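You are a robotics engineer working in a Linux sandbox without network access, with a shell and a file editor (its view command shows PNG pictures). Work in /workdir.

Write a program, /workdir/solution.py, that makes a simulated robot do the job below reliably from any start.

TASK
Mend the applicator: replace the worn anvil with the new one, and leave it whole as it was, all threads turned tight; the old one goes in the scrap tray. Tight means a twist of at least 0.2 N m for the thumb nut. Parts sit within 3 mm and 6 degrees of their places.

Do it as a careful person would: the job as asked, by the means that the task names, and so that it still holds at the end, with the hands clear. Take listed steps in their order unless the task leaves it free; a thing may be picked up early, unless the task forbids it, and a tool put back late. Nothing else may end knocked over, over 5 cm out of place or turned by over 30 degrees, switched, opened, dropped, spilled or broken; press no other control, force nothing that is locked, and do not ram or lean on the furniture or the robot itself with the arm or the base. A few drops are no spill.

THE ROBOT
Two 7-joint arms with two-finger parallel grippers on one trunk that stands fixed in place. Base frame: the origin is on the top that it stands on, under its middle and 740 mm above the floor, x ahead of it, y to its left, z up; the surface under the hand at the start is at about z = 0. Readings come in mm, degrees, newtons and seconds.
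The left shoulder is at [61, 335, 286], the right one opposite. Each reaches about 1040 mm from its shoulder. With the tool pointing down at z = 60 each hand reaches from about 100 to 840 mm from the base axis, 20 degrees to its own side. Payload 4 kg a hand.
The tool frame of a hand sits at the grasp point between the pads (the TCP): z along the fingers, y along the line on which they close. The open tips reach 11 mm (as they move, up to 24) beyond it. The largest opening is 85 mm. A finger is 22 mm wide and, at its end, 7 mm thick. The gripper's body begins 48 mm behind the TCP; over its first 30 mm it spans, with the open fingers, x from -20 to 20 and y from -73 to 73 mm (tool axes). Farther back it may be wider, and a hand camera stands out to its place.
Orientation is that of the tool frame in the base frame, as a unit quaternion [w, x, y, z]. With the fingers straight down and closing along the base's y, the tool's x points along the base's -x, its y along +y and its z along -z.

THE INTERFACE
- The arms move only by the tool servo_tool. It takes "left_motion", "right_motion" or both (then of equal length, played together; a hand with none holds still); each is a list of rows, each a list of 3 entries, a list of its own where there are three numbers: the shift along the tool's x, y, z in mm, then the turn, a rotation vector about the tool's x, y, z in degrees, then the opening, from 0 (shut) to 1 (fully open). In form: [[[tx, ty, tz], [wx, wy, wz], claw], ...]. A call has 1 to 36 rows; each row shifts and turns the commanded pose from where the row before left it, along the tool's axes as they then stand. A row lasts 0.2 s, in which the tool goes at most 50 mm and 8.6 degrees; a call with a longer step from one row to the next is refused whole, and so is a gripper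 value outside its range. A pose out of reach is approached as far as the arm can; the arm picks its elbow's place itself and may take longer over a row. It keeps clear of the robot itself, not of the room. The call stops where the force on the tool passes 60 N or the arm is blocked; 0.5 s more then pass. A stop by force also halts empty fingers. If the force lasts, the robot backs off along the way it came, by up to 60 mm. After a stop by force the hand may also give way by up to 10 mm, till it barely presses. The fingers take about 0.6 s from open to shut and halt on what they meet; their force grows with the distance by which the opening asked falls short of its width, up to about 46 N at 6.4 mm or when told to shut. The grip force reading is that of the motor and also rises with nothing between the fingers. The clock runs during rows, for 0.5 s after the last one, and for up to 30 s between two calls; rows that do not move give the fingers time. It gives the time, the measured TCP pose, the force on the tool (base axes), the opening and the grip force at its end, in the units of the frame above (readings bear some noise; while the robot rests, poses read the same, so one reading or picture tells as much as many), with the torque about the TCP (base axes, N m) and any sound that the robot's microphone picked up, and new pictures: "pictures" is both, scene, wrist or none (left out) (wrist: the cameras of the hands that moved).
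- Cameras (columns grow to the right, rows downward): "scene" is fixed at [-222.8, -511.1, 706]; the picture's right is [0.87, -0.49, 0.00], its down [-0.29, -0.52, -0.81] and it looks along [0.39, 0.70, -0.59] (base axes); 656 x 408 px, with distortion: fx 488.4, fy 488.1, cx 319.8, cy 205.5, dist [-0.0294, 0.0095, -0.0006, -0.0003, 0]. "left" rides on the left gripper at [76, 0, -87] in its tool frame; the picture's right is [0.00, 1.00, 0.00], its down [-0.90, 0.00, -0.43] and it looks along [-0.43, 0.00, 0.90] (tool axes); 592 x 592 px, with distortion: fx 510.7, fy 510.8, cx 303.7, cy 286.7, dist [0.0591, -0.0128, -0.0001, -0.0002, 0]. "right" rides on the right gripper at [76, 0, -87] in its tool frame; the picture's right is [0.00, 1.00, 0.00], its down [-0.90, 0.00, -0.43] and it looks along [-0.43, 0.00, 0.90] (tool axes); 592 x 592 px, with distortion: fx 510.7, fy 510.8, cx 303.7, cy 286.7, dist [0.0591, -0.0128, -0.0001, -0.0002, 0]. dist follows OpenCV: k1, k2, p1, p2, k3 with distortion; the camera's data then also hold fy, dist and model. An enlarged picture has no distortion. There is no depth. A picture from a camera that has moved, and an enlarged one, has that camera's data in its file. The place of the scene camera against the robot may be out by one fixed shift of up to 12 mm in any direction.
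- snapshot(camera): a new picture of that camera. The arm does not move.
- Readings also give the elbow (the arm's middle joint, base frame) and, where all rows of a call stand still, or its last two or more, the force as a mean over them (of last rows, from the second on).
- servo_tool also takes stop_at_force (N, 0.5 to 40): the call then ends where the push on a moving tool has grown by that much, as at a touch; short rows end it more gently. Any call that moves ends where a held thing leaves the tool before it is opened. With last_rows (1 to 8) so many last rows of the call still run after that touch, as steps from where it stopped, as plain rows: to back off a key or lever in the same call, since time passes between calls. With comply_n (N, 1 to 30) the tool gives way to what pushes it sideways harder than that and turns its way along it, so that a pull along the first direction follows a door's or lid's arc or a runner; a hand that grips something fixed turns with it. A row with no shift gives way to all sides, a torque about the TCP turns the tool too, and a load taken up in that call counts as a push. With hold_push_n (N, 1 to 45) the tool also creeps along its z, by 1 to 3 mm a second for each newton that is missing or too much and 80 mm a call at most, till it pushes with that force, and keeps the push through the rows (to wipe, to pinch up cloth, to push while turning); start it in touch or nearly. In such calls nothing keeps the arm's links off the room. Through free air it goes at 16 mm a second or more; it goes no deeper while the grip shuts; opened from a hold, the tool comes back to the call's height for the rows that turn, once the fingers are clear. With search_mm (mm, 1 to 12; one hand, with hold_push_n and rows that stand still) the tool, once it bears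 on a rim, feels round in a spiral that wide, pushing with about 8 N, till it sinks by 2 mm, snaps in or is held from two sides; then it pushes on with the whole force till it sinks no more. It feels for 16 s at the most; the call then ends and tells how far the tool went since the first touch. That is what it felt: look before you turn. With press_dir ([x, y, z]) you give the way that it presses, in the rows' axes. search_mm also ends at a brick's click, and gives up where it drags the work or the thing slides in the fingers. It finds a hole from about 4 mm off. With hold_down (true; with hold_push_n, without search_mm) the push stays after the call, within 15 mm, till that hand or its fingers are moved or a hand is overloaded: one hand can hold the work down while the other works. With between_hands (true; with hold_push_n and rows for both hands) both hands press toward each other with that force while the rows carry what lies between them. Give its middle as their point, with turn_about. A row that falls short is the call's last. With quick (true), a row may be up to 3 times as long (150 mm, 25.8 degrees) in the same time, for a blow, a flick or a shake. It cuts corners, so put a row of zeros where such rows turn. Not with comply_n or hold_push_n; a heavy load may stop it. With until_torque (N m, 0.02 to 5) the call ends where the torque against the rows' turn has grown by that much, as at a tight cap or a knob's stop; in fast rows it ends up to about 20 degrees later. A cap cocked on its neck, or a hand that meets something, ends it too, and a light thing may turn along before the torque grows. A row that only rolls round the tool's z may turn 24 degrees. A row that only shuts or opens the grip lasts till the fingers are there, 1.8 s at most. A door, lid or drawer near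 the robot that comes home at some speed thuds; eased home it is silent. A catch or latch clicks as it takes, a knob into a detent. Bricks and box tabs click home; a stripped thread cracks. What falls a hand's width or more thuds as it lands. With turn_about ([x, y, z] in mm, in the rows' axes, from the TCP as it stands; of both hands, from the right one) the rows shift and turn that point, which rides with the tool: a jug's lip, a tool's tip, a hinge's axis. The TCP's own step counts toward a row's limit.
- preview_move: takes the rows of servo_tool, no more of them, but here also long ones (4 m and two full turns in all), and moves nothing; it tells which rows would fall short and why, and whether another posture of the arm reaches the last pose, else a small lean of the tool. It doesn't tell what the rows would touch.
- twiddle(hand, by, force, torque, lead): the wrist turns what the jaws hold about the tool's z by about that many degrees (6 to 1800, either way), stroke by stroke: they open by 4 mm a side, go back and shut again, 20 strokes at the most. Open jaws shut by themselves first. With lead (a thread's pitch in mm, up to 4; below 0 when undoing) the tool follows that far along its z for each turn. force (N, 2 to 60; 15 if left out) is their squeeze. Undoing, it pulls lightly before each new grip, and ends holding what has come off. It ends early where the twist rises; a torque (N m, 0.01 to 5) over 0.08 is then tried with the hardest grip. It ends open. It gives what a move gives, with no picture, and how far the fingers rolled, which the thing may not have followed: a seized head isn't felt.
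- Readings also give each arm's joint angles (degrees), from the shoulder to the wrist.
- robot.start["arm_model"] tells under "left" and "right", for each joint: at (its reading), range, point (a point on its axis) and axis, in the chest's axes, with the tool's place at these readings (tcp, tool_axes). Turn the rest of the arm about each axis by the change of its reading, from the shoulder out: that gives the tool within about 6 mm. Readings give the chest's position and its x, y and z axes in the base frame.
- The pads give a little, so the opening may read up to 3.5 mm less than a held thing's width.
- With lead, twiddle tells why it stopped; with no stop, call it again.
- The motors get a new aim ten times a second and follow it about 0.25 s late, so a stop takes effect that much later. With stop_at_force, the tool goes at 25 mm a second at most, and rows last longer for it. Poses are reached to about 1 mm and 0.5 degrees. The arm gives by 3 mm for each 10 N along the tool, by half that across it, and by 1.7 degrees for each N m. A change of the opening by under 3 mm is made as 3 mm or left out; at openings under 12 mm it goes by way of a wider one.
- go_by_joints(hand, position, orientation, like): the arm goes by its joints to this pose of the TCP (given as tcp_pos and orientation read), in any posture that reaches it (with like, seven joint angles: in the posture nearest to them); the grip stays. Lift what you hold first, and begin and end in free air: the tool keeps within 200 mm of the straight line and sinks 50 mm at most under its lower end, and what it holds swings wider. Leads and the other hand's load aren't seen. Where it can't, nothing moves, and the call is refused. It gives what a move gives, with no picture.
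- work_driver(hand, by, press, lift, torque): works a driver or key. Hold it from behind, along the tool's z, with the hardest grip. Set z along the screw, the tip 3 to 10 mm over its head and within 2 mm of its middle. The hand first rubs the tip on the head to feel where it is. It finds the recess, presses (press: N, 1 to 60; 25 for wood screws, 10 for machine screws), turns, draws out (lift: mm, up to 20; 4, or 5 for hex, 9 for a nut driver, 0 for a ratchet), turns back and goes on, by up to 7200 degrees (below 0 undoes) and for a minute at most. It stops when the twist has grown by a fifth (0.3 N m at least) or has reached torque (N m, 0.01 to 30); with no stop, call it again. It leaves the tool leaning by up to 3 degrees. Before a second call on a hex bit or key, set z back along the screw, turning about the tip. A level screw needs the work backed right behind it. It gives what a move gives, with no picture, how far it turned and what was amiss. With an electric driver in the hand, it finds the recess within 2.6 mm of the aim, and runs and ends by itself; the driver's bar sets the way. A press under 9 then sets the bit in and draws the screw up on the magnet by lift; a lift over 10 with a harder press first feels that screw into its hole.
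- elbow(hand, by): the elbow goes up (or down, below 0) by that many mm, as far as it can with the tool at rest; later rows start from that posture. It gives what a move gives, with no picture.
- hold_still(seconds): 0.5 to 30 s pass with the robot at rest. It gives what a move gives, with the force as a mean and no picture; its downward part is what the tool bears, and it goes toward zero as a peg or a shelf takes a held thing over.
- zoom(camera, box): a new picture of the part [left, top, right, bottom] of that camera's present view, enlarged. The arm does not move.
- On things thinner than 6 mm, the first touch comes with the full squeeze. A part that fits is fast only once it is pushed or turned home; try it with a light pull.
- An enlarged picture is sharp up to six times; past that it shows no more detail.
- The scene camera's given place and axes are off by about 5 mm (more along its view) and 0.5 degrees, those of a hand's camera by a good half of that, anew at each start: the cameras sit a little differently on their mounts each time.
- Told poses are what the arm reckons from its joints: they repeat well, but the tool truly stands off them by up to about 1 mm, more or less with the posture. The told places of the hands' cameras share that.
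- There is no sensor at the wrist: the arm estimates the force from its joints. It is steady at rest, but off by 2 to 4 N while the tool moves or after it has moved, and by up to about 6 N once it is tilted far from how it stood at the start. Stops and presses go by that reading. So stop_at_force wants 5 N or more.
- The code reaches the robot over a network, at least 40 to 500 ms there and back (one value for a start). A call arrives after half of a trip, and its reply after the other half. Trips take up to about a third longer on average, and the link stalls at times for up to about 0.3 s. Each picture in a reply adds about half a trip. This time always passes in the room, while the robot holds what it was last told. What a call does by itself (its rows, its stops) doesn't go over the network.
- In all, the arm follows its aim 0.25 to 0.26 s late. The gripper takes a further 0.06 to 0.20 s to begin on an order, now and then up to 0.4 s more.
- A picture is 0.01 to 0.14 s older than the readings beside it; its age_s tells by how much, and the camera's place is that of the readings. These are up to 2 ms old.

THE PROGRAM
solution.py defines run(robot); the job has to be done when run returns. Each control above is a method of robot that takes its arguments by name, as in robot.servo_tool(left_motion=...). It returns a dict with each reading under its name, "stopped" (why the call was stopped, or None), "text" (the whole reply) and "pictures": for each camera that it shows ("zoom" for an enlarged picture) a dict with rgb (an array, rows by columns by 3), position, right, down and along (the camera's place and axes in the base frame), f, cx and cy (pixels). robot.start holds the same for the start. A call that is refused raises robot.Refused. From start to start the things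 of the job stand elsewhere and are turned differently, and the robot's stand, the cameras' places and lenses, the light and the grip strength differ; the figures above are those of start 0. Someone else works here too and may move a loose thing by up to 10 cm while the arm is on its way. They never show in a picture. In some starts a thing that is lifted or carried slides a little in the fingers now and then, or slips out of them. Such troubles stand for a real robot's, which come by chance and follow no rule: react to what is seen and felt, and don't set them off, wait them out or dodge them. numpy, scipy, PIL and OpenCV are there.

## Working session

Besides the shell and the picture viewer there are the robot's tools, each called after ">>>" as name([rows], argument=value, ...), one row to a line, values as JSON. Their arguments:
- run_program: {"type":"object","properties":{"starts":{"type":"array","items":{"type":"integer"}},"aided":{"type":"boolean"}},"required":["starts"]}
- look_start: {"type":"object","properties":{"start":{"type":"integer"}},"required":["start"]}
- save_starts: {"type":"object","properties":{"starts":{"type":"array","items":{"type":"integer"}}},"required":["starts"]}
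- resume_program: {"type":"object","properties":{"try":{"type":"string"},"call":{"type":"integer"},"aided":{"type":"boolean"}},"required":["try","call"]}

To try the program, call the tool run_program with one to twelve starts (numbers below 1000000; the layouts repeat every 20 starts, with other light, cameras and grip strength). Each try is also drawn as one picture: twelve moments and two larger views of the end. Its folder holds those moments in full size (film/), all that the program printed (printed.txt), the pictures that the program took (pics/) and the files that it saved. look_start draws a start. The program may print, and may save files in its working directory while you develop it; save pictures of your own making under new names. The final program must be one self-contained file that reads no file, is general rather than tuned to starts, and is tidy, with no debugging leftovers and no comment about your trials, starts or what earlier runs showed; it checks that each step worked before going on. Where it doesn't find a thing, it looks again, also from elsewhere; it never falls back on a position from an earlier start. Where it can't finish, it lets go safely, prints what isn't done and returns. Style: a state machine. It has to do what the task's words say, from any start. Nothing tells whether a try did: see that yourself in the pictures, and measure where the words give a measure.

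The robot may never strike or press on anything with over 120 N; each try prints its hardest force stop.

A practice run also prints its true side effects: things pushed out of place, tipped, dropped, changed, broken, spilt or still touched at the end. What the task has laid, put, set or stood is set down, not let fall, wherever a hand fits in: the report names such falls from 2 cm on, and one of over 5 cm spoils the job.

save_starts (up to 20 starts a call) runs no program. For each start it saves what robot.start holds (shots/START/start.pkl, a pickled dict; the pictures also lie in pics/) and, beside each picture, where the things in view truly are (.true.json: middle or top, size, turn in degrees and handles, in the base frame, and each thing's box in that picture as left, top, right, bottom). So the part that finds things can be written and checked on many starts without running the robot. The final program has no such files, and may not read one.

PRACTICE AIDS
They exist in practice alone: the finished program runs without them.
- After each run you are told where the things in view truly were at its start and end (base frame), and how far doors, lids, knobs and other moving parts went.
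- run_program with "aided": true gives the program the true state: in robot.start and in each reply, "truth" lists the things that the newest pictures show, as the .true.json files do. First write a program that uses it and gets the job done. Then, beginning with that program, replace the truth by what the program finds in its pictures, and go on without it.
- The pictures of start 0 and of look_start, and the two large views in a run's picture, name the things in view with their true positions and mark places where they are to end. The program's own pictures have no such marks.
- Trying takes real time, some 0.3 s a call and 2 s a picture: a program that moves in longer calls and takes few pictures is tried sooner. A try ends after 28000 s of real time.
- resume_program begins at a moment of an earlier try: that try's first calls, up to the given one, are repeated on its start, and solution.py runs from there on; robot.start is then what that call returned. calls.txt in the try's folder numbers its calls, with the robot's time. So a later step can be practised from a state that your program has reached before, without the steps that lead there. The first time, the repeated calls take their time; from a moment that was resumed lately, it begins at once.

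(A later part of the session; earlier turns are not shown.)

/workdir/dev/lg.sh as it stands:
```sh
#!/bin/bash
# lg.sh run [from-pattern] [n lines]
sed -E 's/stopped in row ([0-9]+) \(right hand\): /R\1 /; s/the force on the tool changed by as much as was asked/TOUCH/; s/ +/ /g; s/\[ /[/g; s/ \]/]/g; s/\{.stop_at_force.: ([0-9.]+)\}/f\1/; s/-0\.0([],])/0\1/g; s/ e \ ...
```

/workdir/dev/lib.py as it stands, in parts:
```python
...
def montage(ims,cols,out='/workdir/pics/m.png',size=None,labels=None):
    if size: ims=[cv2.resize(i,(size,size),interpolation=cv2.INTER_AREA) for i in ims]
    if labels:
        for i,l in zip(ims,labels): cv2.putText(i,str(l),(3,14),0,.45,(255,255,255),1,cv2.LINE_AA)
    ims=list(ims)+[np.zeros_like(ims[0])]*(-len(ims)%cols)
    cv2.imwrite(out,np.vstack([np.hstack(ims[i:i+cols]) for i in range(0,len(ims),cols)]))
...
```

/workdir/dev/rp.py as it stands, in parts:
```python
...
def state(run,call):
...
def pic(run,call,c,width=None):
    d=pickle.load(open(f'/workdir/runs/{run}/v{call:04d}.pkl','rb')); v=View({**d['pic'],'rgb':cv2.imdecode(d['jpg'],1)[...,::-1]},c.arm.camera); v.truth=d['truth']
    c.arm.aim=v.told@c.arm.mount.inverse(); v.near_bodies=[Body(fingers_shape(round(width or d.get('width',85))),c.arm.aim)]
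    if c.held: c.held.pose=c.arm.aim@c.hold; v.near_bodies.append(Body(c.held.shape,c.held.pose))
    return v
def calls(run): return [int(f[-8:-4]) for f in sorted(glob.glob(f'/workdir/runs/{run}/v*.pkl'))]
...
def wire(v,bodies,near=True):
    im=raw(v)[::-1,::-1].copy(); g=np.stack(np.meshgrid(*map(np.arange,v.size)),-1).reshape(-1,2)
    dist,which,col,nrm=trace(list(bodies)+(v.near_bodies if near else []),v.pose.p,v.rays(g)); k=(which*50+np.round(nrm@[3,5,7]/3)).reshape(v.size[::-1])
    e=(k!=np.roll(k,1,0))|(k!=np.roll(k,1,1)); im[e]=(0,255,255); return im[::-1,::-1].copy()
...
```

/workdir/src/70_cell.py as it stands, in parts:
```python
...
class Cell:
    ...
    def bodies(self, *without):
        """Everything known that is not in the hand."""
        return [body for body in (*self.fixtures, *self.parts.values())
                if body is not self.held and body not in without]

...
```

View /workdir/pics/m.png

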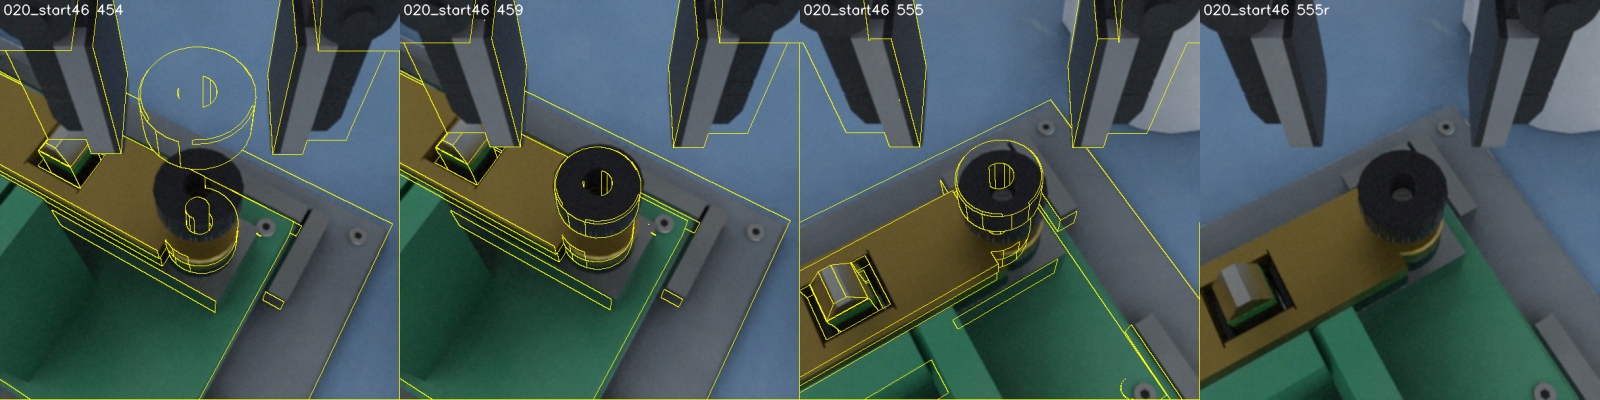

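```bash
cd /workdir && cat dev/ed.py; W=165 dev/lg.sh 020_start46 "== insert new anvil" 150 | grep -v "agree\|TRUE.*zzz" | cut -c1-165
```

```text
def sub(f, old, new, end=None):
    f='/workdir/src/'+[n for n in __import__('os').listdir('/workdir/src') if n.startswith(f)][0]
    s=open(f).read()
    if end: old=s[s.index(old):s.index(end, s.index(old))]
    assert s.count(old)==1,(f,old[:50],s.count(old))
    open(f,'w').write(s.replace(old,new))
== insert new anvil -> seat (call 288, real 1397)
 TRUE [405.0, -254.0, 66.0] 1.0 0 mine [403.5 -255.4 66.4]
 #289 zoom [24, 24, 590, 591]
 fit NEW_ANVIL sup 0.54 moved [0.16, 0.0, -0.05] [0.02, 0.08, -0.14] -> [117.2 149.7 53.2] yaw -0.12 tilt [0. 0.]
 fit NEW_ANVIL sup 0.54 moved [0.21, 0.0, -0.12] [0.02, 0.08, -0.16] -> [117.1 149.7 53.3] yaw -0.10 tilt [0. 0.]
 fit ? sup 0.54 moved [0.89, -0.64, -0.43] [0.03, 0.04, -0.03] -> [140.7 149.8 -0.3] yaw -0.42 tilt [0. -0.1]
 #290 t529 servo2 [118.4 150.1 89.1 -0.3 0.1 -0.2] F [-1.2 -1.1 2.1] Tz 0.13 w 14.0 50.5 j [73 39 -15 96 13 47 86] 
 #291 zoom [24, 24, 591, 591]
 fit NEW_ANVIL sup 0.43 moved [0.07, 0.01, -0.07] [-0.07, 0.03, -0.14] -> [118. 149.8 43.8] yaw -0.00 tilt [0. 0.]
 fit NEW_ANVIL sup 0.42 moved [0.23, 0.0, -0.34] [-0.09, -0.07, -0.3] -> [117.9 149.8 44.1] yaw 0.16 tilt [-0.1 -0.]
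 fit ? sup 0.53 moved [0.76, -0.68, -0.21] [0.03, 0.03, -0.03] -> [140.6 149.8 -0.1] yaw -0.42 tilt [0. -0.1]
 #292 t531 servo2 [119.8 150.2 90. 0. 0.6 -0.7] F [-1.1 -0.4 0.2] Tz 0.14 w 14.0 50.5 j [73 39 -15 96 12 47 86] 
 #293 zoom [23, 23, 591, 591]
 fit NEW_ANVIL sup 0.49 moved [0.05, 0.02, 0.01] [-0.02, 0.1, 0.02] -> [119.2 150.5 44.3] yaw -0.53 tilt [0.5 -0.4]
 fit NEW_ANVIL sup 0.49 moved [0.05, 0.02, 0.0] [-0.01, 0.11, 0] -> [119.2 150.5 44.3] yaw -0.51 tilt [0.5 -0.4]
 fit ? sup 0.54 moved [0.93, -0.51, -0.51] [0.03, 0.03, -0.07] -> [140.8 149.9 -0.4] yaw -0.46 tilt [0. -0.1]
 #294 t532 servo2 [118.8 150.2 88.9 -0.3 -0.3 -0.7] F [-1.1 -0.6 0.] Tz 0.21 w 14.0 50.8 j [74 39 -15 96 13 47 85] 
 #295 t534 servo4 f12 [118.9 150. 73.5 -0.2 -0.2 -0.7] F [0.3 -2.6 8.1] Tz 0.12 w 14.0 50.8 j [74 41 -14 96 14 45 85] 
== release new anvil -> seat (call 295, real 1416)
 TRUE [118.0, 150.0, 66.0] -180.0 0 mine [119.4 150.4 65.8]
 #296 t536 servo1 [118.9 149.9 73.5 -0.3 -0.2 -0.7] F [-0.2 -1. 1.6] Tz 0.09 w 30.0 0.1 j [74 41 -14 96 14 45 85] 
 #297 t537 servo4 [118.9 150. 115.3 -0.2 -0.2 -0.7] F [-0.2 -0.3 0.2] Tz -0.07 w 30.0 0.1 j [73 37 -16 94 13 51 86] 
 #298 zoom [88, 76, 525, 513]
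 fit ? sup 0.56 moved [0.65, -0.41, -0.19] [0.09, 0.05, 0.0] -> [140.5 150.1 -0.1] yaw -0.39 tilt [0. -0.2]
 fit NEW_ANVIL sup 0.51 moved [-0.27, -0.14, 0.66] [-0.02, 0.17, -0.11] -> [118.2 150. 28.6] yaw -0.50 tilt [0.2 -0.1]
 fit NEW_ANVIL sup 0.57 moved [-1.06, -0.13, 2.34] [0.03, 0.23, -0.13] -> [117.4 150.1 30.3] yaw -0.51 tilt [0.3 -0.2]
== choose new anvil -> seat (call 298, real 1422)
 TRUE [118.0, 150.0, 50.0] -180.0 0 mine [117.5 150. 51.8]
== plan new anvil -> seat (call 298, real 1422)
 TRUE [118.0, 150.0, 50.0] -180.0 0 mine [117.5 150. 51.8]
== approach new anvil -> seat (call 300, real 1423)
 TRUE [118.0, 150.0, 50.0] -180.0 0 mine [117.5 150. 51.8]
 #302 t540 servo5 [118.5 149.7 120.2 0. 0.2 -0.7] F [-0.6 -0.8 -0.1] Tz -0.03 w 30.0 0.0 j [72 36 -16 94 12 51 86] 
 #303 zoom [90, 74, 521, 505]
 fit ? sup 0.61 moved [0.68, -0.63, -0.29] [0.09, 0.05, 0] -> [140.5 149.9 -0.2] yaw -0.39 tilt [0. -0.2]
 fit NEW_ANVIL sup 0.59 moved [0.02, -0.04, 0.06] [0.01, 0.07, 0.1] -> [117.4 149.8 30.2] yaw -0.42 tilt [0.3 -0.2]
 fit NEW_ANVIL sup 0.60 moved [-0.03, -0.04, 0.15] [0.02, 0.21, 0.11] -> [117.3 149.8 30.3] yaw -0.41 tilt [0.5 -0.2]
== take new anvil -> seat (call 303, real 1429)
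 TRUE [118.0, 150.0, 50.0] -180.0 0 mine [117.5 149.7 51.7]
 #304 t542 servo3 [118.2 149.5 103.1 0. 0.2 -0.2] F [-0.6 -0.6 1.8] Tz 0.10 w 30.0 0.0 j [72 38 -16 95 13 49 86] 
 #305 t544 servo6 f12 [118. 149.6 74.7 0. 0.2 -0.2] F [-1.6 -0.7 3.1] Tz 0.17 w 30.0 0.1 j [73 41 -16 97 14 45 85] 
== lift new anvil -> seat (call 305, real 1434)
 TRUE [118.0, 150.0, 50.0] -180.0 0 mine [117.5 149.7 51.7]
 #306 t545 servo1 [118.1 149.5 74.9 0. 0.2 -0.2] F [-1.7 -0.7 3.3] Tz 0.17 w 14.0 51.0 j [73 40 -16 97 14 45 85] 
 #307 t547 servo4 f15 [118.4 149.4 92.7 0. 0.2 -0.2] F [-2.4 -0.8 -1.4] Tz -0.09 w 14.0 50.6 j [72 39 -16 96 14 47 85] 
 #308 zoom [155, 215, 459, 519]
 fit NEW_ANVIL sup 0.56 moved [-0.72, 0.04, 0.63] [0.01, -0.22, 0.11] -> [118.3 149.3 46.9] yaw -0.33 tilt [-0.1 -0.2]
 fit NEW_ANVIL sup 0.58 moved [-1.74, 0.06, 2.33] [0.03, 0.39, 0.05] -> [119.1 149.3 45.2] yaw -0.26 tilt [0.6 -0.1]
== carry new anvil -> seat (call 308, real 1440)
 TRUE [118.0, 150.0, 67.0] -180.0 0 mine [118.3 149.3 68.4]
 #311 t549 servo5 [118.5 150.4 100.4 0. 0.5 -0.2] F [-0.7 -1.3 1.3] Tz 0.09 w 14.0 50.4 j [72 38 -16 95 13 48 86] 
== insert new anvil -> seat (call 311, real 1445)
 TRUE [118.0, 150.0, 67.0] -180.0 0 mine [118.3 149.3 68.4]
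 #312 zoom [24, 24, 590, 591]
 fit NEW_ANVIL sup 0.56 moved [-0.13, -0.13, 0.33] [0.09, -0.06, 0.17] -> [118.5 150.4 54.5] yaw -0.50 tilt [0.2 -0.]
 fit NEW_ANVIL sup 0.55 moved [-0.51, -0.12, 0.95] [0.13, 0.16, 0.15] -> [118.8 150.4 53.9] yaw -0.47 tilt [0.4 -0.]
 fit ? sup 0.57 moved [0.92, -0.47, -0.54] [0.02, 0.02, -0.03] -> [140.8 150. -0.4] yaw -0.42 tilt [0. -0.1]
 #313 t551 servo2 [119. 150. 89.5 0. 0.5 -0.2] F [-1.6 1. 0.5] Tz 0.17 w 14.0 50.9 j [72 39 -16 96 13 47 86] 
 #314 zoom [24, 26, 589, 591]
 fit NEW_ANVIL sup 0.45 moved [-0.13, 0.03, 0.2] [-0.07, 0.07, 0.05] -> [118.8 150. 43.5] yaw -0.56 tilt [0.2 -0.1]
 fit NEW_ANVIL sup 0.47 moved [1.78, -0.07, -0.14] [0.18, 5.62, -0.05] -> [114.8 149.9 44.] yaw -0.46 tilt [5.8 0.1]
 fit ? sup 0.53 moved [0.72, -0.53, -0.28] [0.03, 0.03, -0.07] -> [140.6 149.9 -0.2] yaw -0.46 tilt [0. -0.1]
 #315 t553 servo4 f12 [118.8 150.2 75.1 0. 0.3 -0.2] F [-2.1 -2.8 9.9] Tz 0.00 w 14.0 51.1 j [73 41 -15 96 14 45 85] 
== release new anvil -> seat (call 315, real 1457)
 TRUE [119.0, 150.0, 64.0] -180.0 0 mine [118.9 150. 65.]
 #316 t555 servo1 [118.8 150. 75.1 0. 0.5 -0.2] F [-1.4 0.4 1.3] Tz 0.03 w 30.0 0.1 j [73 41 -16 96 14 45 85] 
 #317 t556 servo4 [118.3 150.2 116. 0. 0.5 -0.2] F [-0.9 -0.4 -0.4] Tz -0.01 w 30.0 0.2 j [72 37 -17 94 13 51 86] 
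 #318 zoom [88, 77, 523, 512]
 fit ? sup 0.56 moved [0.78, -0.59, -0.09] [0.04, 0.07, -0.03] -> [140.6 149.9 0.] yaw -0.42 tilt [0.1 -0.1]
 fit NEW_ANVIL sup 0.47 moved [0.03, 0.03, 0.65] [0.05, 0.23, 0] -> [118.6 150. 28.7] yaw -0.42 tilt [0.3 -0.2]
 fit NEW_ANVIL sup 0.54 moved [-0.77, 0.0, 2.35] [0.07, 0.49, 0.0] -> [117.7 150. 30.4] yaw -0.41 tilt [0.5 -0.2]
== choose new anvil -> seat (call 318, real 1465)
 TRUE [118.0, 150.0, 50.0] -180.0 0 mine [117.9 149.9 51.9]
== plan new anvil -> seat (call 318, real 1465)
 TRUE [118.0, 150.0, 50.0] -180.0 0 mine [117.9 149.9 51.9]
== approach new anvil -> seat (call 320, real 1466)
 TRUE [118.0, 150.0, 50.0] -180.0 0 mine [117.9 149.9 51.9]
 #322 t559 servo5 [119.5 149.7 120. 0. 0.5 -0.2] F [-1.3 -0.8 0.4] Tz -0.09 w 30.0 0.1 j [72 37 -17 94 12 51 86] 
 #323 zoom [90, 74, 521, 505]
 fit ? sup 0.61 moved [0.8, -0.63, -0.32] [0.05, 0.05, -0.02] -> [140.7 149.8 -0.2] yaw -0.41 tilt [0. -0.1]
 fit NEW_ANVIL sup 0.53 moved [0.03, 0.01, 0.1] [-0.01, 0.02, 0.13] -> [117.7 150. 30.3] yaw -0.28 tilt [0.5 -0.2]
 fit NEW_ANVIL sup 0.56 moved [-0.09, 0.0, 0.39] [-0.03, 0.01, 0.16] -> [117.6 150. 30.5] yaw -0.26 tilt [0.5 -0.2]
== take new anvil -> seat (call 323, real 1471)
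 TRUE [118.0, 150.0, 50.0] -180.0 0 mine [117.9 149.9 51.8]
 #324 t561 servo3 [118.8 150.7 103.1 -0.1 0.5 -0.2] F [-0.5 -0.4 2.7] Tz -0.13 w 30.0 0.1 j [72 38 -17 95 13 49 86] 
 #325 t563 servo6 f12 [118.8 150.3 74.8 -0.1 0.5 -0.2] F [-1.5 -0.8 1.] Tz 0.14 w 30.0 0.0 j [72 41 -16 96 14 45 85] 
== lift new anvil -> seat (call 325, real 1477)
 TRUE [118.0, 150.0, 50.0] -180.0 0 mine [117.9 149.9 51.8]
 #326 t564 servo1 [118.8 150.2 74.9 -0.1 0.5 -0.2] F [-1.4 -0.2 1.1] Tz 0.12 w 14.0 50.9 j [72 41 -16 96 14 45 85] 
 #327 t565 servo4 f15 [118.8 150.4 92.8 -0.1 0.5 -0.2] F [-3. 0. 0.6] Tz -0.01 w 14.0 51.1 j [72 39 -17 96 14 48 85] 
 #328 zoom [155, 215, 459, 519]
 fit NEW_ANVIL sup 0.55 moved [-0.97, 0.17, 0.69] [0.26, -0.23, -0.39] -> [119. 150.6 47.] yaw 0.17 tilt [0.2 0.2]
 fit NEW_ANVIL sup 0.56 moved [-2.15, 0.22, 2.51] [0.17, 0.18, -0.12] -> [120. 150.7 45.2] yaw -0.10 tilt [0.6 0.1]
== carry new anvil -> seat (call 328, real 1485)
 TRUE [118.0, 151.0, 67.0] -180.0 1 mine [119.1 150.7 68.5]
 #331 t568 servo5 [118. 149.5 100.5 0.5 0.2 -1.] F [-0.5 -1.4 1.8] Tz 0.11 w 14.0 50.7 j [72 38 -16 96 13 48 85] 
== insert new anvil -> seat (call 331, real 1490)
 TRUE [118.0, 151.0, 67.0] -180.0 1 mine [119.1 150.7 68.5]
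 #332 zoom [25, 25, 590, 591]
 fit NEW_ANVIL sup 0.54 moved [-0.26, -0.12, 0.4] [0.1, -0.18, 0.12] -> [118.5 149.5 54.5] yaw -0.78 tilt [-0.2 -0.2]
 fit NEW_ANVIL sup 0.55 moved [-0.61, -0.12, 0.95] [0.15, -0.04, 0.24] -> [118.7 149.5 53.9] yaw -0.90 tilt [-0.1 -0.2]
 fit ? sup 0.57 moved [0.72, -0.77, -0.52] [0.03, 0.03, -0.03] -> [140.6 149.7 -0.4] yaw -0.42 tilt [0. -0.1]
 #333 t569 servo2 [118. 150.1 89.7 0.2 0.5 -0.6] F [0.4 -0.7 0.8] Tz 0.08 w 14.0 50.6 j [72 39 -16 96 13 47 85] 
 #334 zoom [26, 27, 589, 591]
 fit NEW_ANVIL sup 0.50 moved [0.01, 0.01, 0.07] [0, 0.32, 0.05] -> [118.2 149.9 43.5] yaw -0.35 tilt [0.4 0.1]
 fit NEW_ANVIL sup 0.50 moved [-0.19, 0.03, 0.52] [-0.05, 0.79, 0.15] -> [118.3 149.9 43.] yaw -0.44 tilt [0.9 0.]
 fit ? sup 0.54 moved [0.85, -0.69, -0.43] [0.03, 0.03, -0.02] -> [140.7 149.8 -0.3] yaw -0.41 tilt [0. -0.1]
 #335 t571 servo2 [118.8 149.2 89.8 0.6 0.2 -0.5] F [-0.5 0. 1.] Tz 0.06 w 14.0 50.7 j [72 39 -16 97 14 46 85] 
 #336 zoom [26, 28, 589, 591]
 fit NEW_ANVIL sup 0.46 moved [-0.06, -0.05, 0.08] [0.1, 0, 0.02] -> [119.3 149.5 43.3] yaw -0.36 tilt [0.1 -0.3]
 fit NEW_ANVIL sup 0.46 moved [-0.12, -0.07, 0.19] [0.16, 0.05, 0.06] -> [119.4 149.5 43.2] yaw -0.40 tilt [0.1 -0.2]
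 fit ? sup 0.54 moved [0.85, -0.68, -0.55] [0.03, 0.04, -0.04] -> [140.7 149.8 -0.4] yaw -0.43 tilt [0. -0.1]
 #337 t573 servo2 [118.2 150.1 90.4 0.6 0.2 -0.5] F [0.4 -1.2 -0.3] Tz 0.01 w 14.0 50.9 j [72 39 -16 96 14 46 85] 
 #338 t574 servo4 f12 [118. 150. 74.8 0.6 0.2 -0.6] F [-0.1 -3.1 8.8] Tz 0.07 w 14.0 50.5 j [73 40 -16 97 14 44 84] 
== release new anvil -> seat (call 338, real 1509)
 TRUE [119.0, 150.0, 65.0] -180.0 0 mine [119.3 149.4 64.8]
 #339 t576 servo1 [118. 150. 74.8 0.6 0.2 -0.6] F [-0.2 -1. 2.7] Tz 0.06 w 30.0 0.1 j [73 40 -16 97 14 44 84] 
 #340 t578 servo4 [118.7 150. 116.1 0.6 0.2 -0.6] F [-0.4 -0.1 1.5] Tz -0.03 w 30.0 0.0 j [72 37 -17 95 13 50 85] 
 #341 zoom [89, 79, 523, 513]
 fit ? sup 0.58 moved [0.5, -0.4, -0.07] [0.01, 0.05, -0.06] -> [140.3 150. 0.1] yaw -0.45 tilt [0. -0.1]
 fit NEW_ANVIL sup 0.54 moved [-0.29, 0.1, 0.65] [0.05, 0.21, -0.02] -> [118. 150.3 28.7] yaw -0.47 tilt [0.2 -0.1]
 fit NEW_ANVIL sup 0.57 moved [-1.03, 0.06, 2.22] [0.12, 0.35, -0.13] -> [117.2 150.3 30.3] yaw -0.58 tilt [0.4 -0.2]
== choose new anvil -> seat (call 341, real 1517)
 TRUE [118.0, 150.0, 50.0] -180.0 0 mine [118.1 150.2 50.2]
== plan keeper -> seat (call 341, real 1517)
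 TRUE [315.0, -74.0, 5.0] -60.0 0 mine [314.7 -75. 5.1]
== approach keeper -> seat (call 343, real 1519)
 TRUE [315.0, -74.0, 5.0] -60.0 0 mine [314.7 -75. 5.1]
 #345 t584 servo24 [279.1 -96.4 73.1 -0.3 -0.2 -150.5] F [-0.2 -0.5 1.5] Tz 0.17 w 38.9 0.0 j [60 26 18 129 -16 27 0] 
 #346 zoom [33, 0, 580, 547]
 fit KEEPER sup 0.76 moved [0.11, 0.37, -0.13] [0.0, -0.01, 0.02] -> [314.8 -74.6 -0.1] yaw -60.08 tilt [-0. -0.]
== take keeper -> seat (call 346, real 1528)
 TRUE [315.0, -74.0, 5.0] -60.0 0 mine [314.8 -74.6 4.9]
 #347 t586 servo3 [279.7 -94.7 53.7 -0.2 -0.3 -149.7] F [-0.3 -1.3 1.8] Tz 0.18 w 38.9 0.1 j [58 29 15 129 -18 23 1] 
 #348 t588 servo6 f12 [279.3 -94.4 25.4 -0.3 -0.2 -149.8] F [-0.1 -0.8 1.2] Tz 0.10 w 38.9 0.0 j [56 34 11 130 -20 18 3] 
== lift keeper -> seat (call 348, real 1533)
 TRUE [315.0, -74.0, 5.0] -60.0 0 mine [314.8 -74.6 4.9]
 #349 t589 servo1 [279.3 -94.6 25.7 -0.2 -0.2 -149.8] F [-0.9 -0.6 1.7] Tz 0.06 w 31.9 51.1 j [56 34 11 130 -20 18 3] 
 #350 t592 servo10 f15 [279.6 -93.7 70.9 -0.3 -0.1 -149.7] F [-0.9 -0.4 -2.1] Tz -0.02 w 31.9 50.9 j [60 27 17 128 -16 27 -1] 
 #351 zoom [0, 0, 591, 591]
 fit KEEPER sup 0.69 moved [0.17, 0.3, -0.02] [0.01, 0, 0.43] -> [315. -74. 45.4] yaw -60.26 tilt [0. 0.2]
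 fit KEEPER sup 0.69 moved [0.18, 0.3, -0.04] [0.02, 0.0, 0.45] -> [315. -74. 45.4] yaw -60.28 tilt [0. 0.2]
```

```bash
cd /workdir && W=175 dev/lg.sh 020_start46 "== insert keeper" 125 | grep -v "agree\|fit ? \|zoom" | cut -c1-175
```

```text
== insert keeper -> seat (call 354, real 1555)
 TRUE [315.0, -73.0, 50.0] -60.0 0 mine [315. -74. 50.4]
 fit KEEPER sup 0.65 moved [0.05, 0.03, -0.13] [0.01, 0.09, 0.02] -> [118.5 149.7 85.] yaw -0.74 tilt [-0. -0.1]
 fit KEEPER sup 0.65 moved [0.07, 0.03, -0.2] [0.03, 0.14, 0.02] -> [118.5 149.8 85.1] yaw -0.74 tilt [0. -0.2]
 #356 t597 servo2 [119.1 108.6 101.3 -0.3 -0.2 -89.8] F [-1.8 -1.5 -0.4] Tz 0.00 w 31.9 50.6 j [85 33 4 104 -3 44 11] 
 fit KEEPER sup 0.65 moved [0.05, 0.0, -0.1] [0.02, 0.05, -0.01] -> [118.9 149.6 75.6] yaw -0.26 tilt [0. 0.]
 fit KEEPER sup 0.65 moved [0.06, 0.0, -0.14] [0.04, 0.08, -0.01] -> [118.9 149.6 75.7] yaw -0.26 tilt [0.1 -0.]
 #358 t599 servo2 [119.1 108.6 101.4 -0.2 -0.1 -89.8] F [-1.7 -1.6 -0.3] Tz 0.00 w 31.9 51.2 j [85 33 4 104 -3 44 11] 
 fit KEEPER sup 0.65 moved [-0.05, -0.02, 0.0] [0.01, 0.06, 0] -> [119. 149.7 75.7] yaw -0.27 tilt [0. -0.]
 fit KEEPER sup 0.65 moved [-0.04, -0.02, -0.02] [0.02, 0.08, 0] -> [119. 149.7 75.7] yaw -0.26 tilt [0. -0.1]
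 #360 t601 servo2 [118.4 109.1 102.1 0.3 0. -89.4] F [-1.9 -1.9 -1.4] Tz -0.07 w 31.9 51.1 j [85 32 4 104 -3 43 11] 
 #361 t603 servo8 f12 [118.5 107.7 86.3 0.6 0. -89.4] F [-0.9 0.1 0.4] Tz -0.01 w 31.9 50.7 j [84 34 3 106 -3 40 11] R6 TOUCH; the commanded pose now lies on the row's line, a
 #362 t604 servo5 f12 [118.3 108. 86.2 0.3 0.2 -89.4] F [0.4 -0.2 -1.7] Tz -0.13 w 31.9 50.6 j [84 34 3 105 -3 40 11] R3 TOUCH; the commanded pose now lies on the row's line, 
 #363 t605 servo2 [118.9 109.3 101.1 -0.7 0.1 -89.9] F [-0.6 -0.8 -1.] Tz -0.15 w 31.9 51.1 j [84 33 3 103 -2 44 10] 
 fit KEEPER sup 0.33 moved [0.74, 0.62, 0.1] [0.01, 0.92, 0.61] -> [119.4 150.4 75.2] yaw -0.99 tilt [0.2 -0.5]
 fit KEEPER sup 0.67 moved [-0.23, -0.32, -5.13] [0.01, 6.94, -0.51] -> [118.5 150.1 80.4] yaw 0.14 tilt [0.2 -6.5]
 #365 t606 servo2 [118.1 111.1 101.8 -7. -0.3 -90.4] F [-1.3 -0.7 -1.3] Tz 0.05 w 31.9 50.8 j [86 37 4 96 -2 54 8] 
 fit KEEPER sup 0.69 moved [0.01, -0.03, -0.02] [0.0, 0.02, 0.02] -> [118.1 149.9 76.4] yaw -0.37 tilt [-0.2 -0.2]
 fit KEEPER sup 0.69 moved [0.02, -0.03, -0.04] [0.0, 0.04, 0.02] -> [118.1 149.9 76.4] yaw -0.38 tilt [-0.2 -0.2]
 #367 t608 servo2 [118. 111. 101.2 -7. -0.3 -90.4] F [-1.2 -1.1 -1.3] Tz 0.04 w 31.9 50.8 j [86 37 4 96 -2 54 8] 
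 fit KEEPER sup 0.66 moved [-0.02, 0.0, 0.0] [0, 0.02, 0.0] -> [118. 149.7 76.2] yaw -0.36 tilt [-0.2 -0.3]
 fit KEEPER sup 0.66 moved [-0.02, 0.0, 0] [0, 0.02, 0.0] -> [118. 149.7 76.3] yaw -0.36 tilt [-0.2 -0.3]
 #369 t610 servo2 [118.7 110. 100.5 -7.6 -0. -89.9] F [0.1 -0.2 -0.3] Tz 0.05 w 31.9 50.7 j [85 37 4 96 -2 55 9] 
 #370 t612 servo8 f12 [118.9 110.2 76.7 -7.3 -0.3 -90.6] F [-0.4 -1.1 0.8] Tz 0.01 w 31.9 50.7 j [86 39 4 97 -1 51 8] R8 TOUCH; the commanded pose now lies on the row's line, 
 #371 t613 servo3 f12 [119.2 110.1 76.5 -6.8 0. -90.3] F [0.5 -0.5 1.3] Tz -0.10 w 31.9 51.3 j [85 39 3 98 -2 50 8] R3 TOUCH; the commanded pose now lies on the row's line, as
 #372 t614 servo2 [118. 111. 101.2 -7.5 0.1 -89.8] F [-1.6 -1.7 -2.] Tz 0.12 w 31.9 51.0 j [85 37 3 96 -1 55 9] 
 fit KEEPER sup 0.65 moved [0.21, 0.06, 0.2] [0.01, -0.42, 0.1] -> [117.7 149.8 75.2] yaw 0.09 tilt [0.3 0.6]
 fit KEEPER sup 0.65 moved [0.18, 0.06, 0.33] [0.01, -0.53, 0.1] -> [117.7 149.8 75.1] yaw 0.09 tilt [0.3 0.7]
 #374 t616 servo2 [118.6 112.4 101.1 -6.7 0.3 -90.4] F [0.4 -1.1 -1.1] Tz 0.16 w 31.9 51.4 j [85 37 3 96 -1 54 8] 
 fit KEEPER sup 0.66 moved [-0.05, 0, 0.11] [0.0, -0.08, 0.0] -> [118.6 151. 75.7] yaw -0.47 tilt [0.3 0.]
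 fit KEEPER sup 0.66 moved [-0.07, 0, 0.16] [0.01, -0.11, 0] -> [118.6 150.9 75.7] yaw -0.47 tilt [0.3 0.1]
 #376 t618 servo2 [118.6 110.7 101.5 -6.6 -0.3 -89.8] F [-0.9 -0.4 -1.9] Tz 0.24 w 31.9 50.3 j [85 36 3 97 -1 53 8] 
 fit KEEPER sup 0.66 moved [-0.01, -0.01, 0.03] [-0.01, -0.02, 0.01] -> [118.2 149.6 76.1] yaw 0.03 tilt [-0.1 -0.2]
 fit KEEPER sup 0.66 moved [-0.02, -0.01, 0.05] [-0.02, -0.03, 0.01] -> [118.2 149.6 76.] yaw 0.03 tilt [-0.1 -0.1]
 #378 t619 servo2 [118.3 111.9 100.3 -6.6 -0.3 -89.8] F [-0.2 -2.1 -1.] Tz 0.20 w 31.9 51.3 j [85 37 3 96 -1 53 8] 
 #379 t621 servo8 f12 [118.5 111.3 83.7 -6.6 -0.2 -90.] F [-0.9 -0.9 -0.1] Tz 0.14 w 31.9 51.0 j [85 38 3 97 -1 51 8] R6 TOUCH; the commanded pose now lies on the row's line, 
 #380 t623 servo5 f12 [118.7 110.6 76.2 -6.6 -0.7 -90.5] F [-0.3 -0.6 -0.1] Tz 0.06 w 31.9 50.6 j [85 39 3 98 -1 50 7] R5 TOUCH; the commanded pose now lies on the row's line,
 #381 t624 servo3 f12 [118.2 110.8 77. -6.4 -0.2 -90.3] F [0.1 -6.2 3.4] Tz -0.05 w 31.9 50.9 j [85 39 3 98 -1 50 8] R3 TOUCH; the commanded pose now lies on the row's line, a
 #382 t625 servo2 [118.6 112.4 100.2 -6.6 0.5 -89.7] F [0.3 -0.3 -1.1] Tz 0.20 w 31.9 51.4 j [84 37 2 96 -1 54 9] 
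 fit KEEPER sup 0.66 moved [0.01, -0.01, 0.04] [0.01, -0.18, -0.03] -> [117.9 151.2 74.7] yaw 0.14 tilt [0.6 0.2]
 fit KEEPER sup 0.66 moved [0.0, -0.01, 0.09] [0.03, -0.22, -0.03] -> [117.9 151.1 74.7] yaw 0.14 tilt [0.6 0.2]
 #384 t627 servo2 [118.7 109.7 101.8 -6.6 0.1 -90.3] F [-1.3 -0.1 -1.8] Tz 0.21 w 31.9 50.8 j [84 36 2 97 -1 53 8] 
 fit KEEPER sup 0.65 moved [0.03, -0.01, 0.05] [0.0, -0.07, 0.01] -> [118.6 148.6 76.3] yaw -0.37 tilt [0.3 0.]
 fit KEEPER sup 0.65 moved [0.03, -0.01, 0.08] [0.01, -0.09, 0.01] -> [118.6 148.6 76.3] yaw -0.37 tilt [0.3 0.]
 #386 t628 servo2 [118.1 109.9 100.8 -6.6 -0.5 -89.8] F [0.2 -0.9 -0.5] Tz 0.19 w 31.9 51.0 j [85 36 2 97 0 53 8] 
 fit KEEPER sup 0.66 moved [-0.03, -0.01, -0.01] [0, 0.02, 0] -> [117.6 149.4 75.5] yaw 0.13 tilt [-0.4 0.1]
 fit KEEPER sup 0.66 moved [-0.04, -0.01, -0.01] [-0.01, 0.03, 0] -> [117.6 149.4 75.5] yaw 0.13 tilt [-0.4 0.1]
 #388 t630 servo2 [118.8 109.7 100.9 -6.4 0.3 -90.3] F [0.8 0.4 -1.7] Tz 0.09 w 31.9 50.5 j [84 36 2 97 -1 53 8] 
 #389 t632 servo8 f12 [118.9 109.6 83.8 -6.4 0.3 -90.3] F [-0.1 -0.1 -0.3] Tz 0.12 w 31.9 50.7 j [84 38 2 98 -1 50 8] R6 TOUCH; the commanded pose now lies on the row's line, 
 #390 t633 servo5 f12 [118.9 109.6 83.8 -6.4 0.3 -90.3] F [-0.2 -0.3 -1.2] Tz 0.09 w 31.9 51.1 j [84 38 2 98 -1 50 8] R3 TOUCH; the commanded pose now lies on the row's line, 
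 #391 t634 servo2 [117.6 110.2 100.7 -6.2 -0.3 -89.8] F [-0.1 0.2 -1.6] Tz 0.03 w 31.9 51.1 j [84 36 2 97 0 52 7] 
 fit KEEPER sup 0.67 moved [-0.08, 0.0, -0.09] [0.0, 0.16, -0.01] -> [117.4 149.3 75.6] yaw 0.12 tilt [-0.1 -0.5]
 fit KEEPER sup 0.67 moved [-0.07, 0.0, -0.15] [0.0, 0.21, -0.01] -> [117.4 149.3 75.7] yaw 0.12 tilt [-0.1 -0.6]
 #393 t636 servo2 [119.9 111. 102.2 -6.5 -0.1 -90.3] F [-0.8 -0.4 -0.7] Tz 0.09 w 31.9 50.8 j [84 36 2 97 0 53 7] 
 fit KEEPER sup 0.65 moved [0.03, -0.02, 0.02] [0, -0.02, 0.0] -> [119.9 149.7 76.] yaw -0.43 tilt [-0.1 -0.1]
 fit KEEPER sup 0.65 moved [0.02, -0.02, 0.03] [-0.01, -0.02, 0.0] -> [119.9 149.7 76.] yaw -0.43 tilt [-0.1 -0.1]
 #395 t637 servo2 [119.8 110.8 101.4 -6.5 -0.1 -90.3] F [-0.2 -0.8 -1.7] Tz 0.14 w 31.9 50.8 j [84 36 2 97 0 53 7] 
 fit KEEPER sup 0.65 moved [0.01, 0, 0.0] [0.0, -0.02, -0.01] -> [119.8 149.7 75.9] yaw -0.40 tilt [-0.1 -0.1]
 fit KEEPER sup 0.65 moved [0.01, 0, 0.01] [0.01, -0.03, -0.02] -> [119.8 149.7 75.9] yaw -0.40 tilt [-0.1 -0.1]
 #397 t640 servo8 f12 [118.9 109.9 75.4 -6.3 -0.1 -90.3] F [-0.8 -1.1 -0.3] Tz 0.04 w 31.9 50.5 j [84 39 2 98 0 49 7] R8 TOUCH; the commanded pose now lies on the row's line, 
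 #398 t641 servo3 f12 [118.7 110. 74.7 -6.2 -0.6 -90.3] F [-2.3 -2.3 0.8] Tz -0.03 w 31.9 50.7 j [84 39 2 99 0 49 6] R3 TOUCH; the commanded pose now lies on the row's line, a
 #399 t642 servo2 [119.4 111.2 100.6 -6.9 0.5 -89.5] F [-0.6 -0.7 -0.9] Tz -0.06 w 31.9 51.3 j [83 37 1 96 0 54 8] 
 fit KEEPER sup 0.63 moved [0.14, 0.03, 0.24] [0.0, -0.42, 0.05] -> [118.6 150. 75.1] yaw 0.38 tilt [0.7 0.7]
 fit KEEPER sup 0.64 moved [0.09, 0.03, 0.39] [0.0, -0.53, 0.05] -> [118.6 150. 74.9] yaw 0.38 tilt [0.7 0.8]
 #401 t644 servo2 [117.4 110. 101.1 -6.3 -0. -90.] F [-0.1 -1.4 -0.8] Tz -0.03 w 31.9 50.2 j [84 36 1 97 0 53 7] 
 fit KEEPER sup 0.65 moved [0.01, -0.01, 0.1] [0, -0.14, -0.01] -> [117.1 149. 75.4] yaw -0.11 tilt [0.1 0.2]
 fit KEEPER sup 0.65 moved [-0.01, -0.01, 0.17] [0, -0.18, -0.01] -> [117.1 149. 75.3] yaw -0.11 tilt [0.1 0.3]
 #403 t646 servo2 [118. 110.6 100.9 -6.3 0. -90.2] F [-1.2 -2.1 -1.6] Tz -0.02 w 31.9 51.1 j [84 36 1 97 0 53 7] 
 fit KEEPER sup 0.66 moved [-0.04, 0.0, 0.03] [0, 0.01, 0.0] -> [117.8 149.7 75.2] yaw -0.12 tilt [0.1 0.2]
 fit KEEPER sup 0.66 moved [-0.04, 0.0, 0.05] [-0.01, 0.0, 0.0] -> [117.8 149.7 75.1] yaw -0.12 tilt [0.1 0.2]
 #405 t648 servo8 f12 [118.1 109.8 65.8 -5.3 -0.5 -90.7] F [-2.4 -4.4 5.8] Tz 0.08 w 31.9 51.6 j [84 39 1 100 1 46 6] 
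== release keeper -> seat (call 405, real 1721)
 TRUE [117.0, 150.0, 80.0] 0.0 1 mine [117.9 149.7 80.2]
 #406 t650 servo1 [118. 109.7 65.4 -5.4 -0.5 -90.6] F [-1.4 -1.1 -0.2] Tz 0.09 w 39.2 0.0 j [84 39 1 100 1 46 6] 
 #407 t652 servo4 [117.8 115.7 108.2 -5.6 -0.2 -90.2] F [-1.4 -0.6 -0.1] Tz -0.07 w 39.2 0.0 j [84 36 1 96 1 53 6] 
 fit KEEPER sup 0.65 moved [0.13, 0.03, 0.31] [-0.04, 0.0, 0.0] -> [118.3 149.7 40.] yaw -0.57 tilt [-0. 0.]
 fit KEEPER sup 0.65 moved [0.13, 0.13, 0.57] [0.05, 0.15, 0.0] -> [118.3 149.8 40.3] yaw -0.57 tilt [0.1 -0.1]
== choose keeper -> seat (call 408, real 1733)
 TRUE [118.0, 150.0, 45.0] 0.0 0 mine [118.3 149.7 45.]
== plan guide -> seat (call 408, real 1733)
 TRUE [465.0, -149.0, 4.0] 15.0 0 mine [465.2 -149.5 4.2]
== approach guide -> seat (call 410, real 1734)
 TRUE [465.0, -149.0, 4.0] 15.0 0 mine [465.2 -149.5 4.2]
 #412 t658 servo21 [475.1 -189.6 70.7 -0.2 0.1 -75.] F [0.8 -0.5 2.9] Tz 0.04 w 39.2 0.1 j [26 36 10 106 -10 39 95] 
 fit GUIDE sup 0.80 moved [-0.07, -0.08, 0.07] [0.01, 0.0, 0.01] -> [465.1 -149.6 0.2] yaw 15.10 tilt [0. -0.]
```

```bash
cd /workdir && export OMP_NUM_THREADS=1; W=175 dev/lg.sh 020_start43 "== carry worn" 60 | grep -v "agree\|fit ? " | cut -c1-175; cd dev; python -c "
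from rp import *
print(calls('020_start43')[40:70])"
```

```text
== carry worn anvil -> tray (call 243, real 1322)
 TRUE [119.0, 150.0, 69.0] 0.0 0 mine [118.1 150.1 70.1]
 #246 t488 servo22 [118.7 -22.8 164.5 -6.7 -1.9 -70.9] F [-0.5 0.9 0.4] Tz -0.20 w 0.0 31.9 j [87 16 7 117 1 53 28] R12 the held thing left the tool; the commanded pose is now
 TEXT heard: thud
!! SETBACK carry R12 the held thing left the tool; the commanded pose is now the measured one
== recover worn anvil -> tray (call 246, real 1331)
 TRUE [119.0, 150.0, 69.0] 0.0 0 mine [118.1 150.1 70.1]
 #247 t488 servo1 [118.8 -22.7 164.6 -6.7 -2. -70.8] F [-0.6 1. 0.8] Tz -0.20 w 0.0 31.3 j [87 16 7 117 1 53 28] 
 #248 t489 servo1 [118.8 -22.7 164.6 -6.7 -2. -70.8] F [-0.5 1. 0.8] Tz -0.21 w 0.0 31.5 j [87 16 7 117 1 53 28] 
 #249 t492 servo10 f15 [117.5 -17.5 209.2 -6.7 -2. -70.8] F [-1.6 -1.9 -0.5] Tz -0.17 w 0.0 31.3 j [87 13 6 112 2 62 27] 
== search worn anvil -> tray (call 249, real 1340)
 TRUE [119.0, 150.0, 69.0] 0.0 0 mine [118.7 -23.8 141.]
 #251 t496 servo13 [69.8 -22.9 205.5 -0.1 0.2 -0.7] F [-0.9 -1.1 2.2] Tz 0.08 w 0.0 31.5 j [82 8 -7 119 1 54 90] 
 #252 t497 servo1 [69.8 -23. 205.5 -0.1 0.2 -0.7] F [-0.8 -1.2 2.1] Tz 0.09 w 84.9 0.0 j [82 8 -7 119 1 54 90] 
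 #253 zoom [0, 0, 591, 591]
 #255 t501 servo13 [231.3 228.9 341. 0.2 -0.3 -0.3] F [-1.6 -1.9 1.] Tz -0.17 w 84.9 0.1 j [74 40 1 42 -1 98 107] 
 #256 zoom [0, 0, 591, 591]
 #258 t506 servo16 [211.5 49.9 340.9 -0.1 0.1 -90.] F [0.7 -0.7 -0.3] Tz -0.17 w 84.9 0.0 j [84 14 20 85 -5 82 27] 
 #259 zoom [0, 0, 591, 591]
 #261 t511 servo17 [78.8 26.9 191.6 -1.9 14.7 7.1] F [1. -2.2 1.2] Tz 0.00 w 84.9 0.1 j [75 18 0 110 -16 59 121] 
 #262 zoom [162, 146, 447, 430]
 #264 t515 servo17 [82.3 75.6 185.9 0.1 0.1 -92.9] F [0.9 -1.6 1.8] Tz 0.09 w 84.9 0.1 j [104 22 24 105 -11 55 11] 
 #265 zoom [162, 146, 447, 430]
 #267 t520 servo17 [128. 28.4 184.9 0.2 0. -178.3] F [-1.3 -0.1 2.9] Tz 0.09 w 84.9 0.1 j [112 19 42 113 -16 53 -60] 
 #268 zoom [162, 146, 447, 430]
 fit WORN_ANVIL sup 0.22 moved [-0.08, -2.68, -0.24] [0.01, 0, -2.21] -> [100.7 12.1 13.8] yaw -122.21 tilt [-47.5 29.9]
 fit WORN_ANVIL sup 0.23 moved [-0.34, -1.74, 0.31] [0.0, 0.01, 2.78] -> [100.6 12.5 8.8] yaw -33.26 tilt [-47.9 31.4]
 fit WORN_ANVIL sup 0.13 moved [-2.36, 0.33, -0.08] [0.0, 0.0, -6.8] -> [63.7 39. 13.9] yaw 53.20 tilt [45. -33.6]
 fit WORN_ANVIL sup 0.10 moved [-2.11, 1.6, -0.08] [0, 0, -7.07] -> [62.4 36.1 8.4] yaw 148.93 tilt [49. -29.5]
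 fit WORN_ANVIL sup 0.13 moved [-4.87, 0.54, -0.29] [0.01, 0, 2.89] -> [83.3 24. -0.3] yaw 62.89 tilt [-0. -0.]
 fit WORN_ANVIL sup 0.45 moved [-1.55, 1.81, 5.14] [14.05, 12.87, -8.71] -> [98. 14.4 12.2] yaw -129.49 tilt [-44.2 35.8]
 fit WORN_ANVIL sup 0.44 moved [-0.9, 1.51, 8.96] [8.06, 0.3, -0.94] -> [99.2 14.6 15.6] yaw 74.95 tilt [-45.8 34.4]
 fit WORN_ANVIL sup 0.49 moved [-1.65, -0.71, -2.61] [9.35, 2.02, -3.33] -> [97.9 14.6 11.8] yaw -129.73 tilt [-44.2 35.5]
 fit WORN_ANVIL sup 0.44 moved [-0.9, -1.07, -1.01] [6.0, -2.48, -1.14] -> [99.2 14.6 15.6] yaw 75.16 tilt [-45.7 34.4]
 fit WORN_ANVIL sup 0.49 moved [0.92, -0.68, -0.02] [-14.37, -8.44, -1.06] -> [97.8 14.6 11.7] yaw -129.86 tilt [-44.1 35.6]
 fit WORN_ANVIL sup 0.44 moved [-0.9, -1.07, -1.01] [-12.03, 10.83, -0.42] -> [99.2 14.6 15.6] yaw -105.09 tilt [-45.8 34.4]
 fit WORN_ANVIL sup 0.29 moved [1.76, -0.43, 0.27] [-4.26, -6.04, 2.01] -> [94. 13.5 6.4] yaw -123.18 tilt [-38.5 39.1]
 fit WORN_ANVIL sup 0.24 moved [0.01, 0.31, -3.83] [-6.14, 6.18, 2.08] -> [100.7 16.9 15.3] yaw -126.05 tilt [-47.3 32.2]
 fit WORN_ANVIL sup 0.33 moved [0.19, -1.29, -0.32] [-8.46, -11.83, 4.73] -> [96.2 13. 11.] yaw 122.66 tilt [-41.6 38.2]
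 fit WORN_ANVIL sup 0.31 moved [0.68, 0.51, -0.95] [-14.78, -0.31, 11.36] -> [97. 15.6 9.] yaw -88.62 tilt [-42.6 35.9]
== choose worn anvil -> tray (call 268, real 1410)
 TRUE [82.0, 28.0, 14.0] -180.0 86 mine [81.3 27.9 14.9]
== plan worn anvil -> bench (call 268, real 1410)
 TRUE [82.0, 28.0, 14.0] -180.0 86 mine [81.3 27.9 14.9]
!! SETBACK plan no grasp of the worn anvil has room
== recover worn anvil -> bench (call 268, real 1411)
 TRUE [82.0, 28.0, 14.0] -180.0 86 mine [81.3 27.9 14.9]
 #269 t539 servo1 [128.1 28.5 184.9 0.2 -0.1 -178.3] F [-1.5 -0.1 3.] Tz 0.09 w 30.0 0.1 j [112 19 42 113 -16 53 -60] 
 #270 t542 servo10 f15 [128.4 28.2 229.6 0.2 -0.1 -178.3] F [-0.7 -2.5 0.4] Tz -0.19 w 30.0 0.1 j [114 14 43 109 -11 61 -64] 
== search worn anvil -> bench (call 270, real 1441)
 TRUE [82.0, 28.0, 14.0] -180.0 86 mine [81.3 27.9 14.9]
 #272 t544 servo5 [130.9 28.7 190.4 0. -0.1 -178.3] F [-0.8 0. 3.] Tz -0.13 w 30.0 0.2 j [111 18 41 112 -15 54 -61] 
 #273 t545 servo1 [130.9 28.8 190.5 0. -0.1 -178.3] F [-0.8 -0.1 3.] Tz -0.13 w 85.2 0.0 j [111 18 41 112 -15 54 -61] 
 #274 zoom [0, 0, 591, 591]
[256, 259, 262, 265, 268, 274, 277, 280, 284, 290, 294, 298, 301, 307, 310, 313, 317, 323, 327, 330, 333, 339, 342, 345, 348, 355, 359, 363, 366, 372]
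```

```bash
cd /workdir/dev && export OMP_NUM_THREADS=1; python - <<'EOF'
from rp import *
run='020_start43'; c=state(run,269); ims=[]
for n in (259,262,265,268):
    v=pic(run,n,c); ims.append(wire(v,c.bodies()))
os.system('rm -f /workdir/pics/m.png'); montage(ims,4,size=450)
EOF
```

```text
(no output)
```

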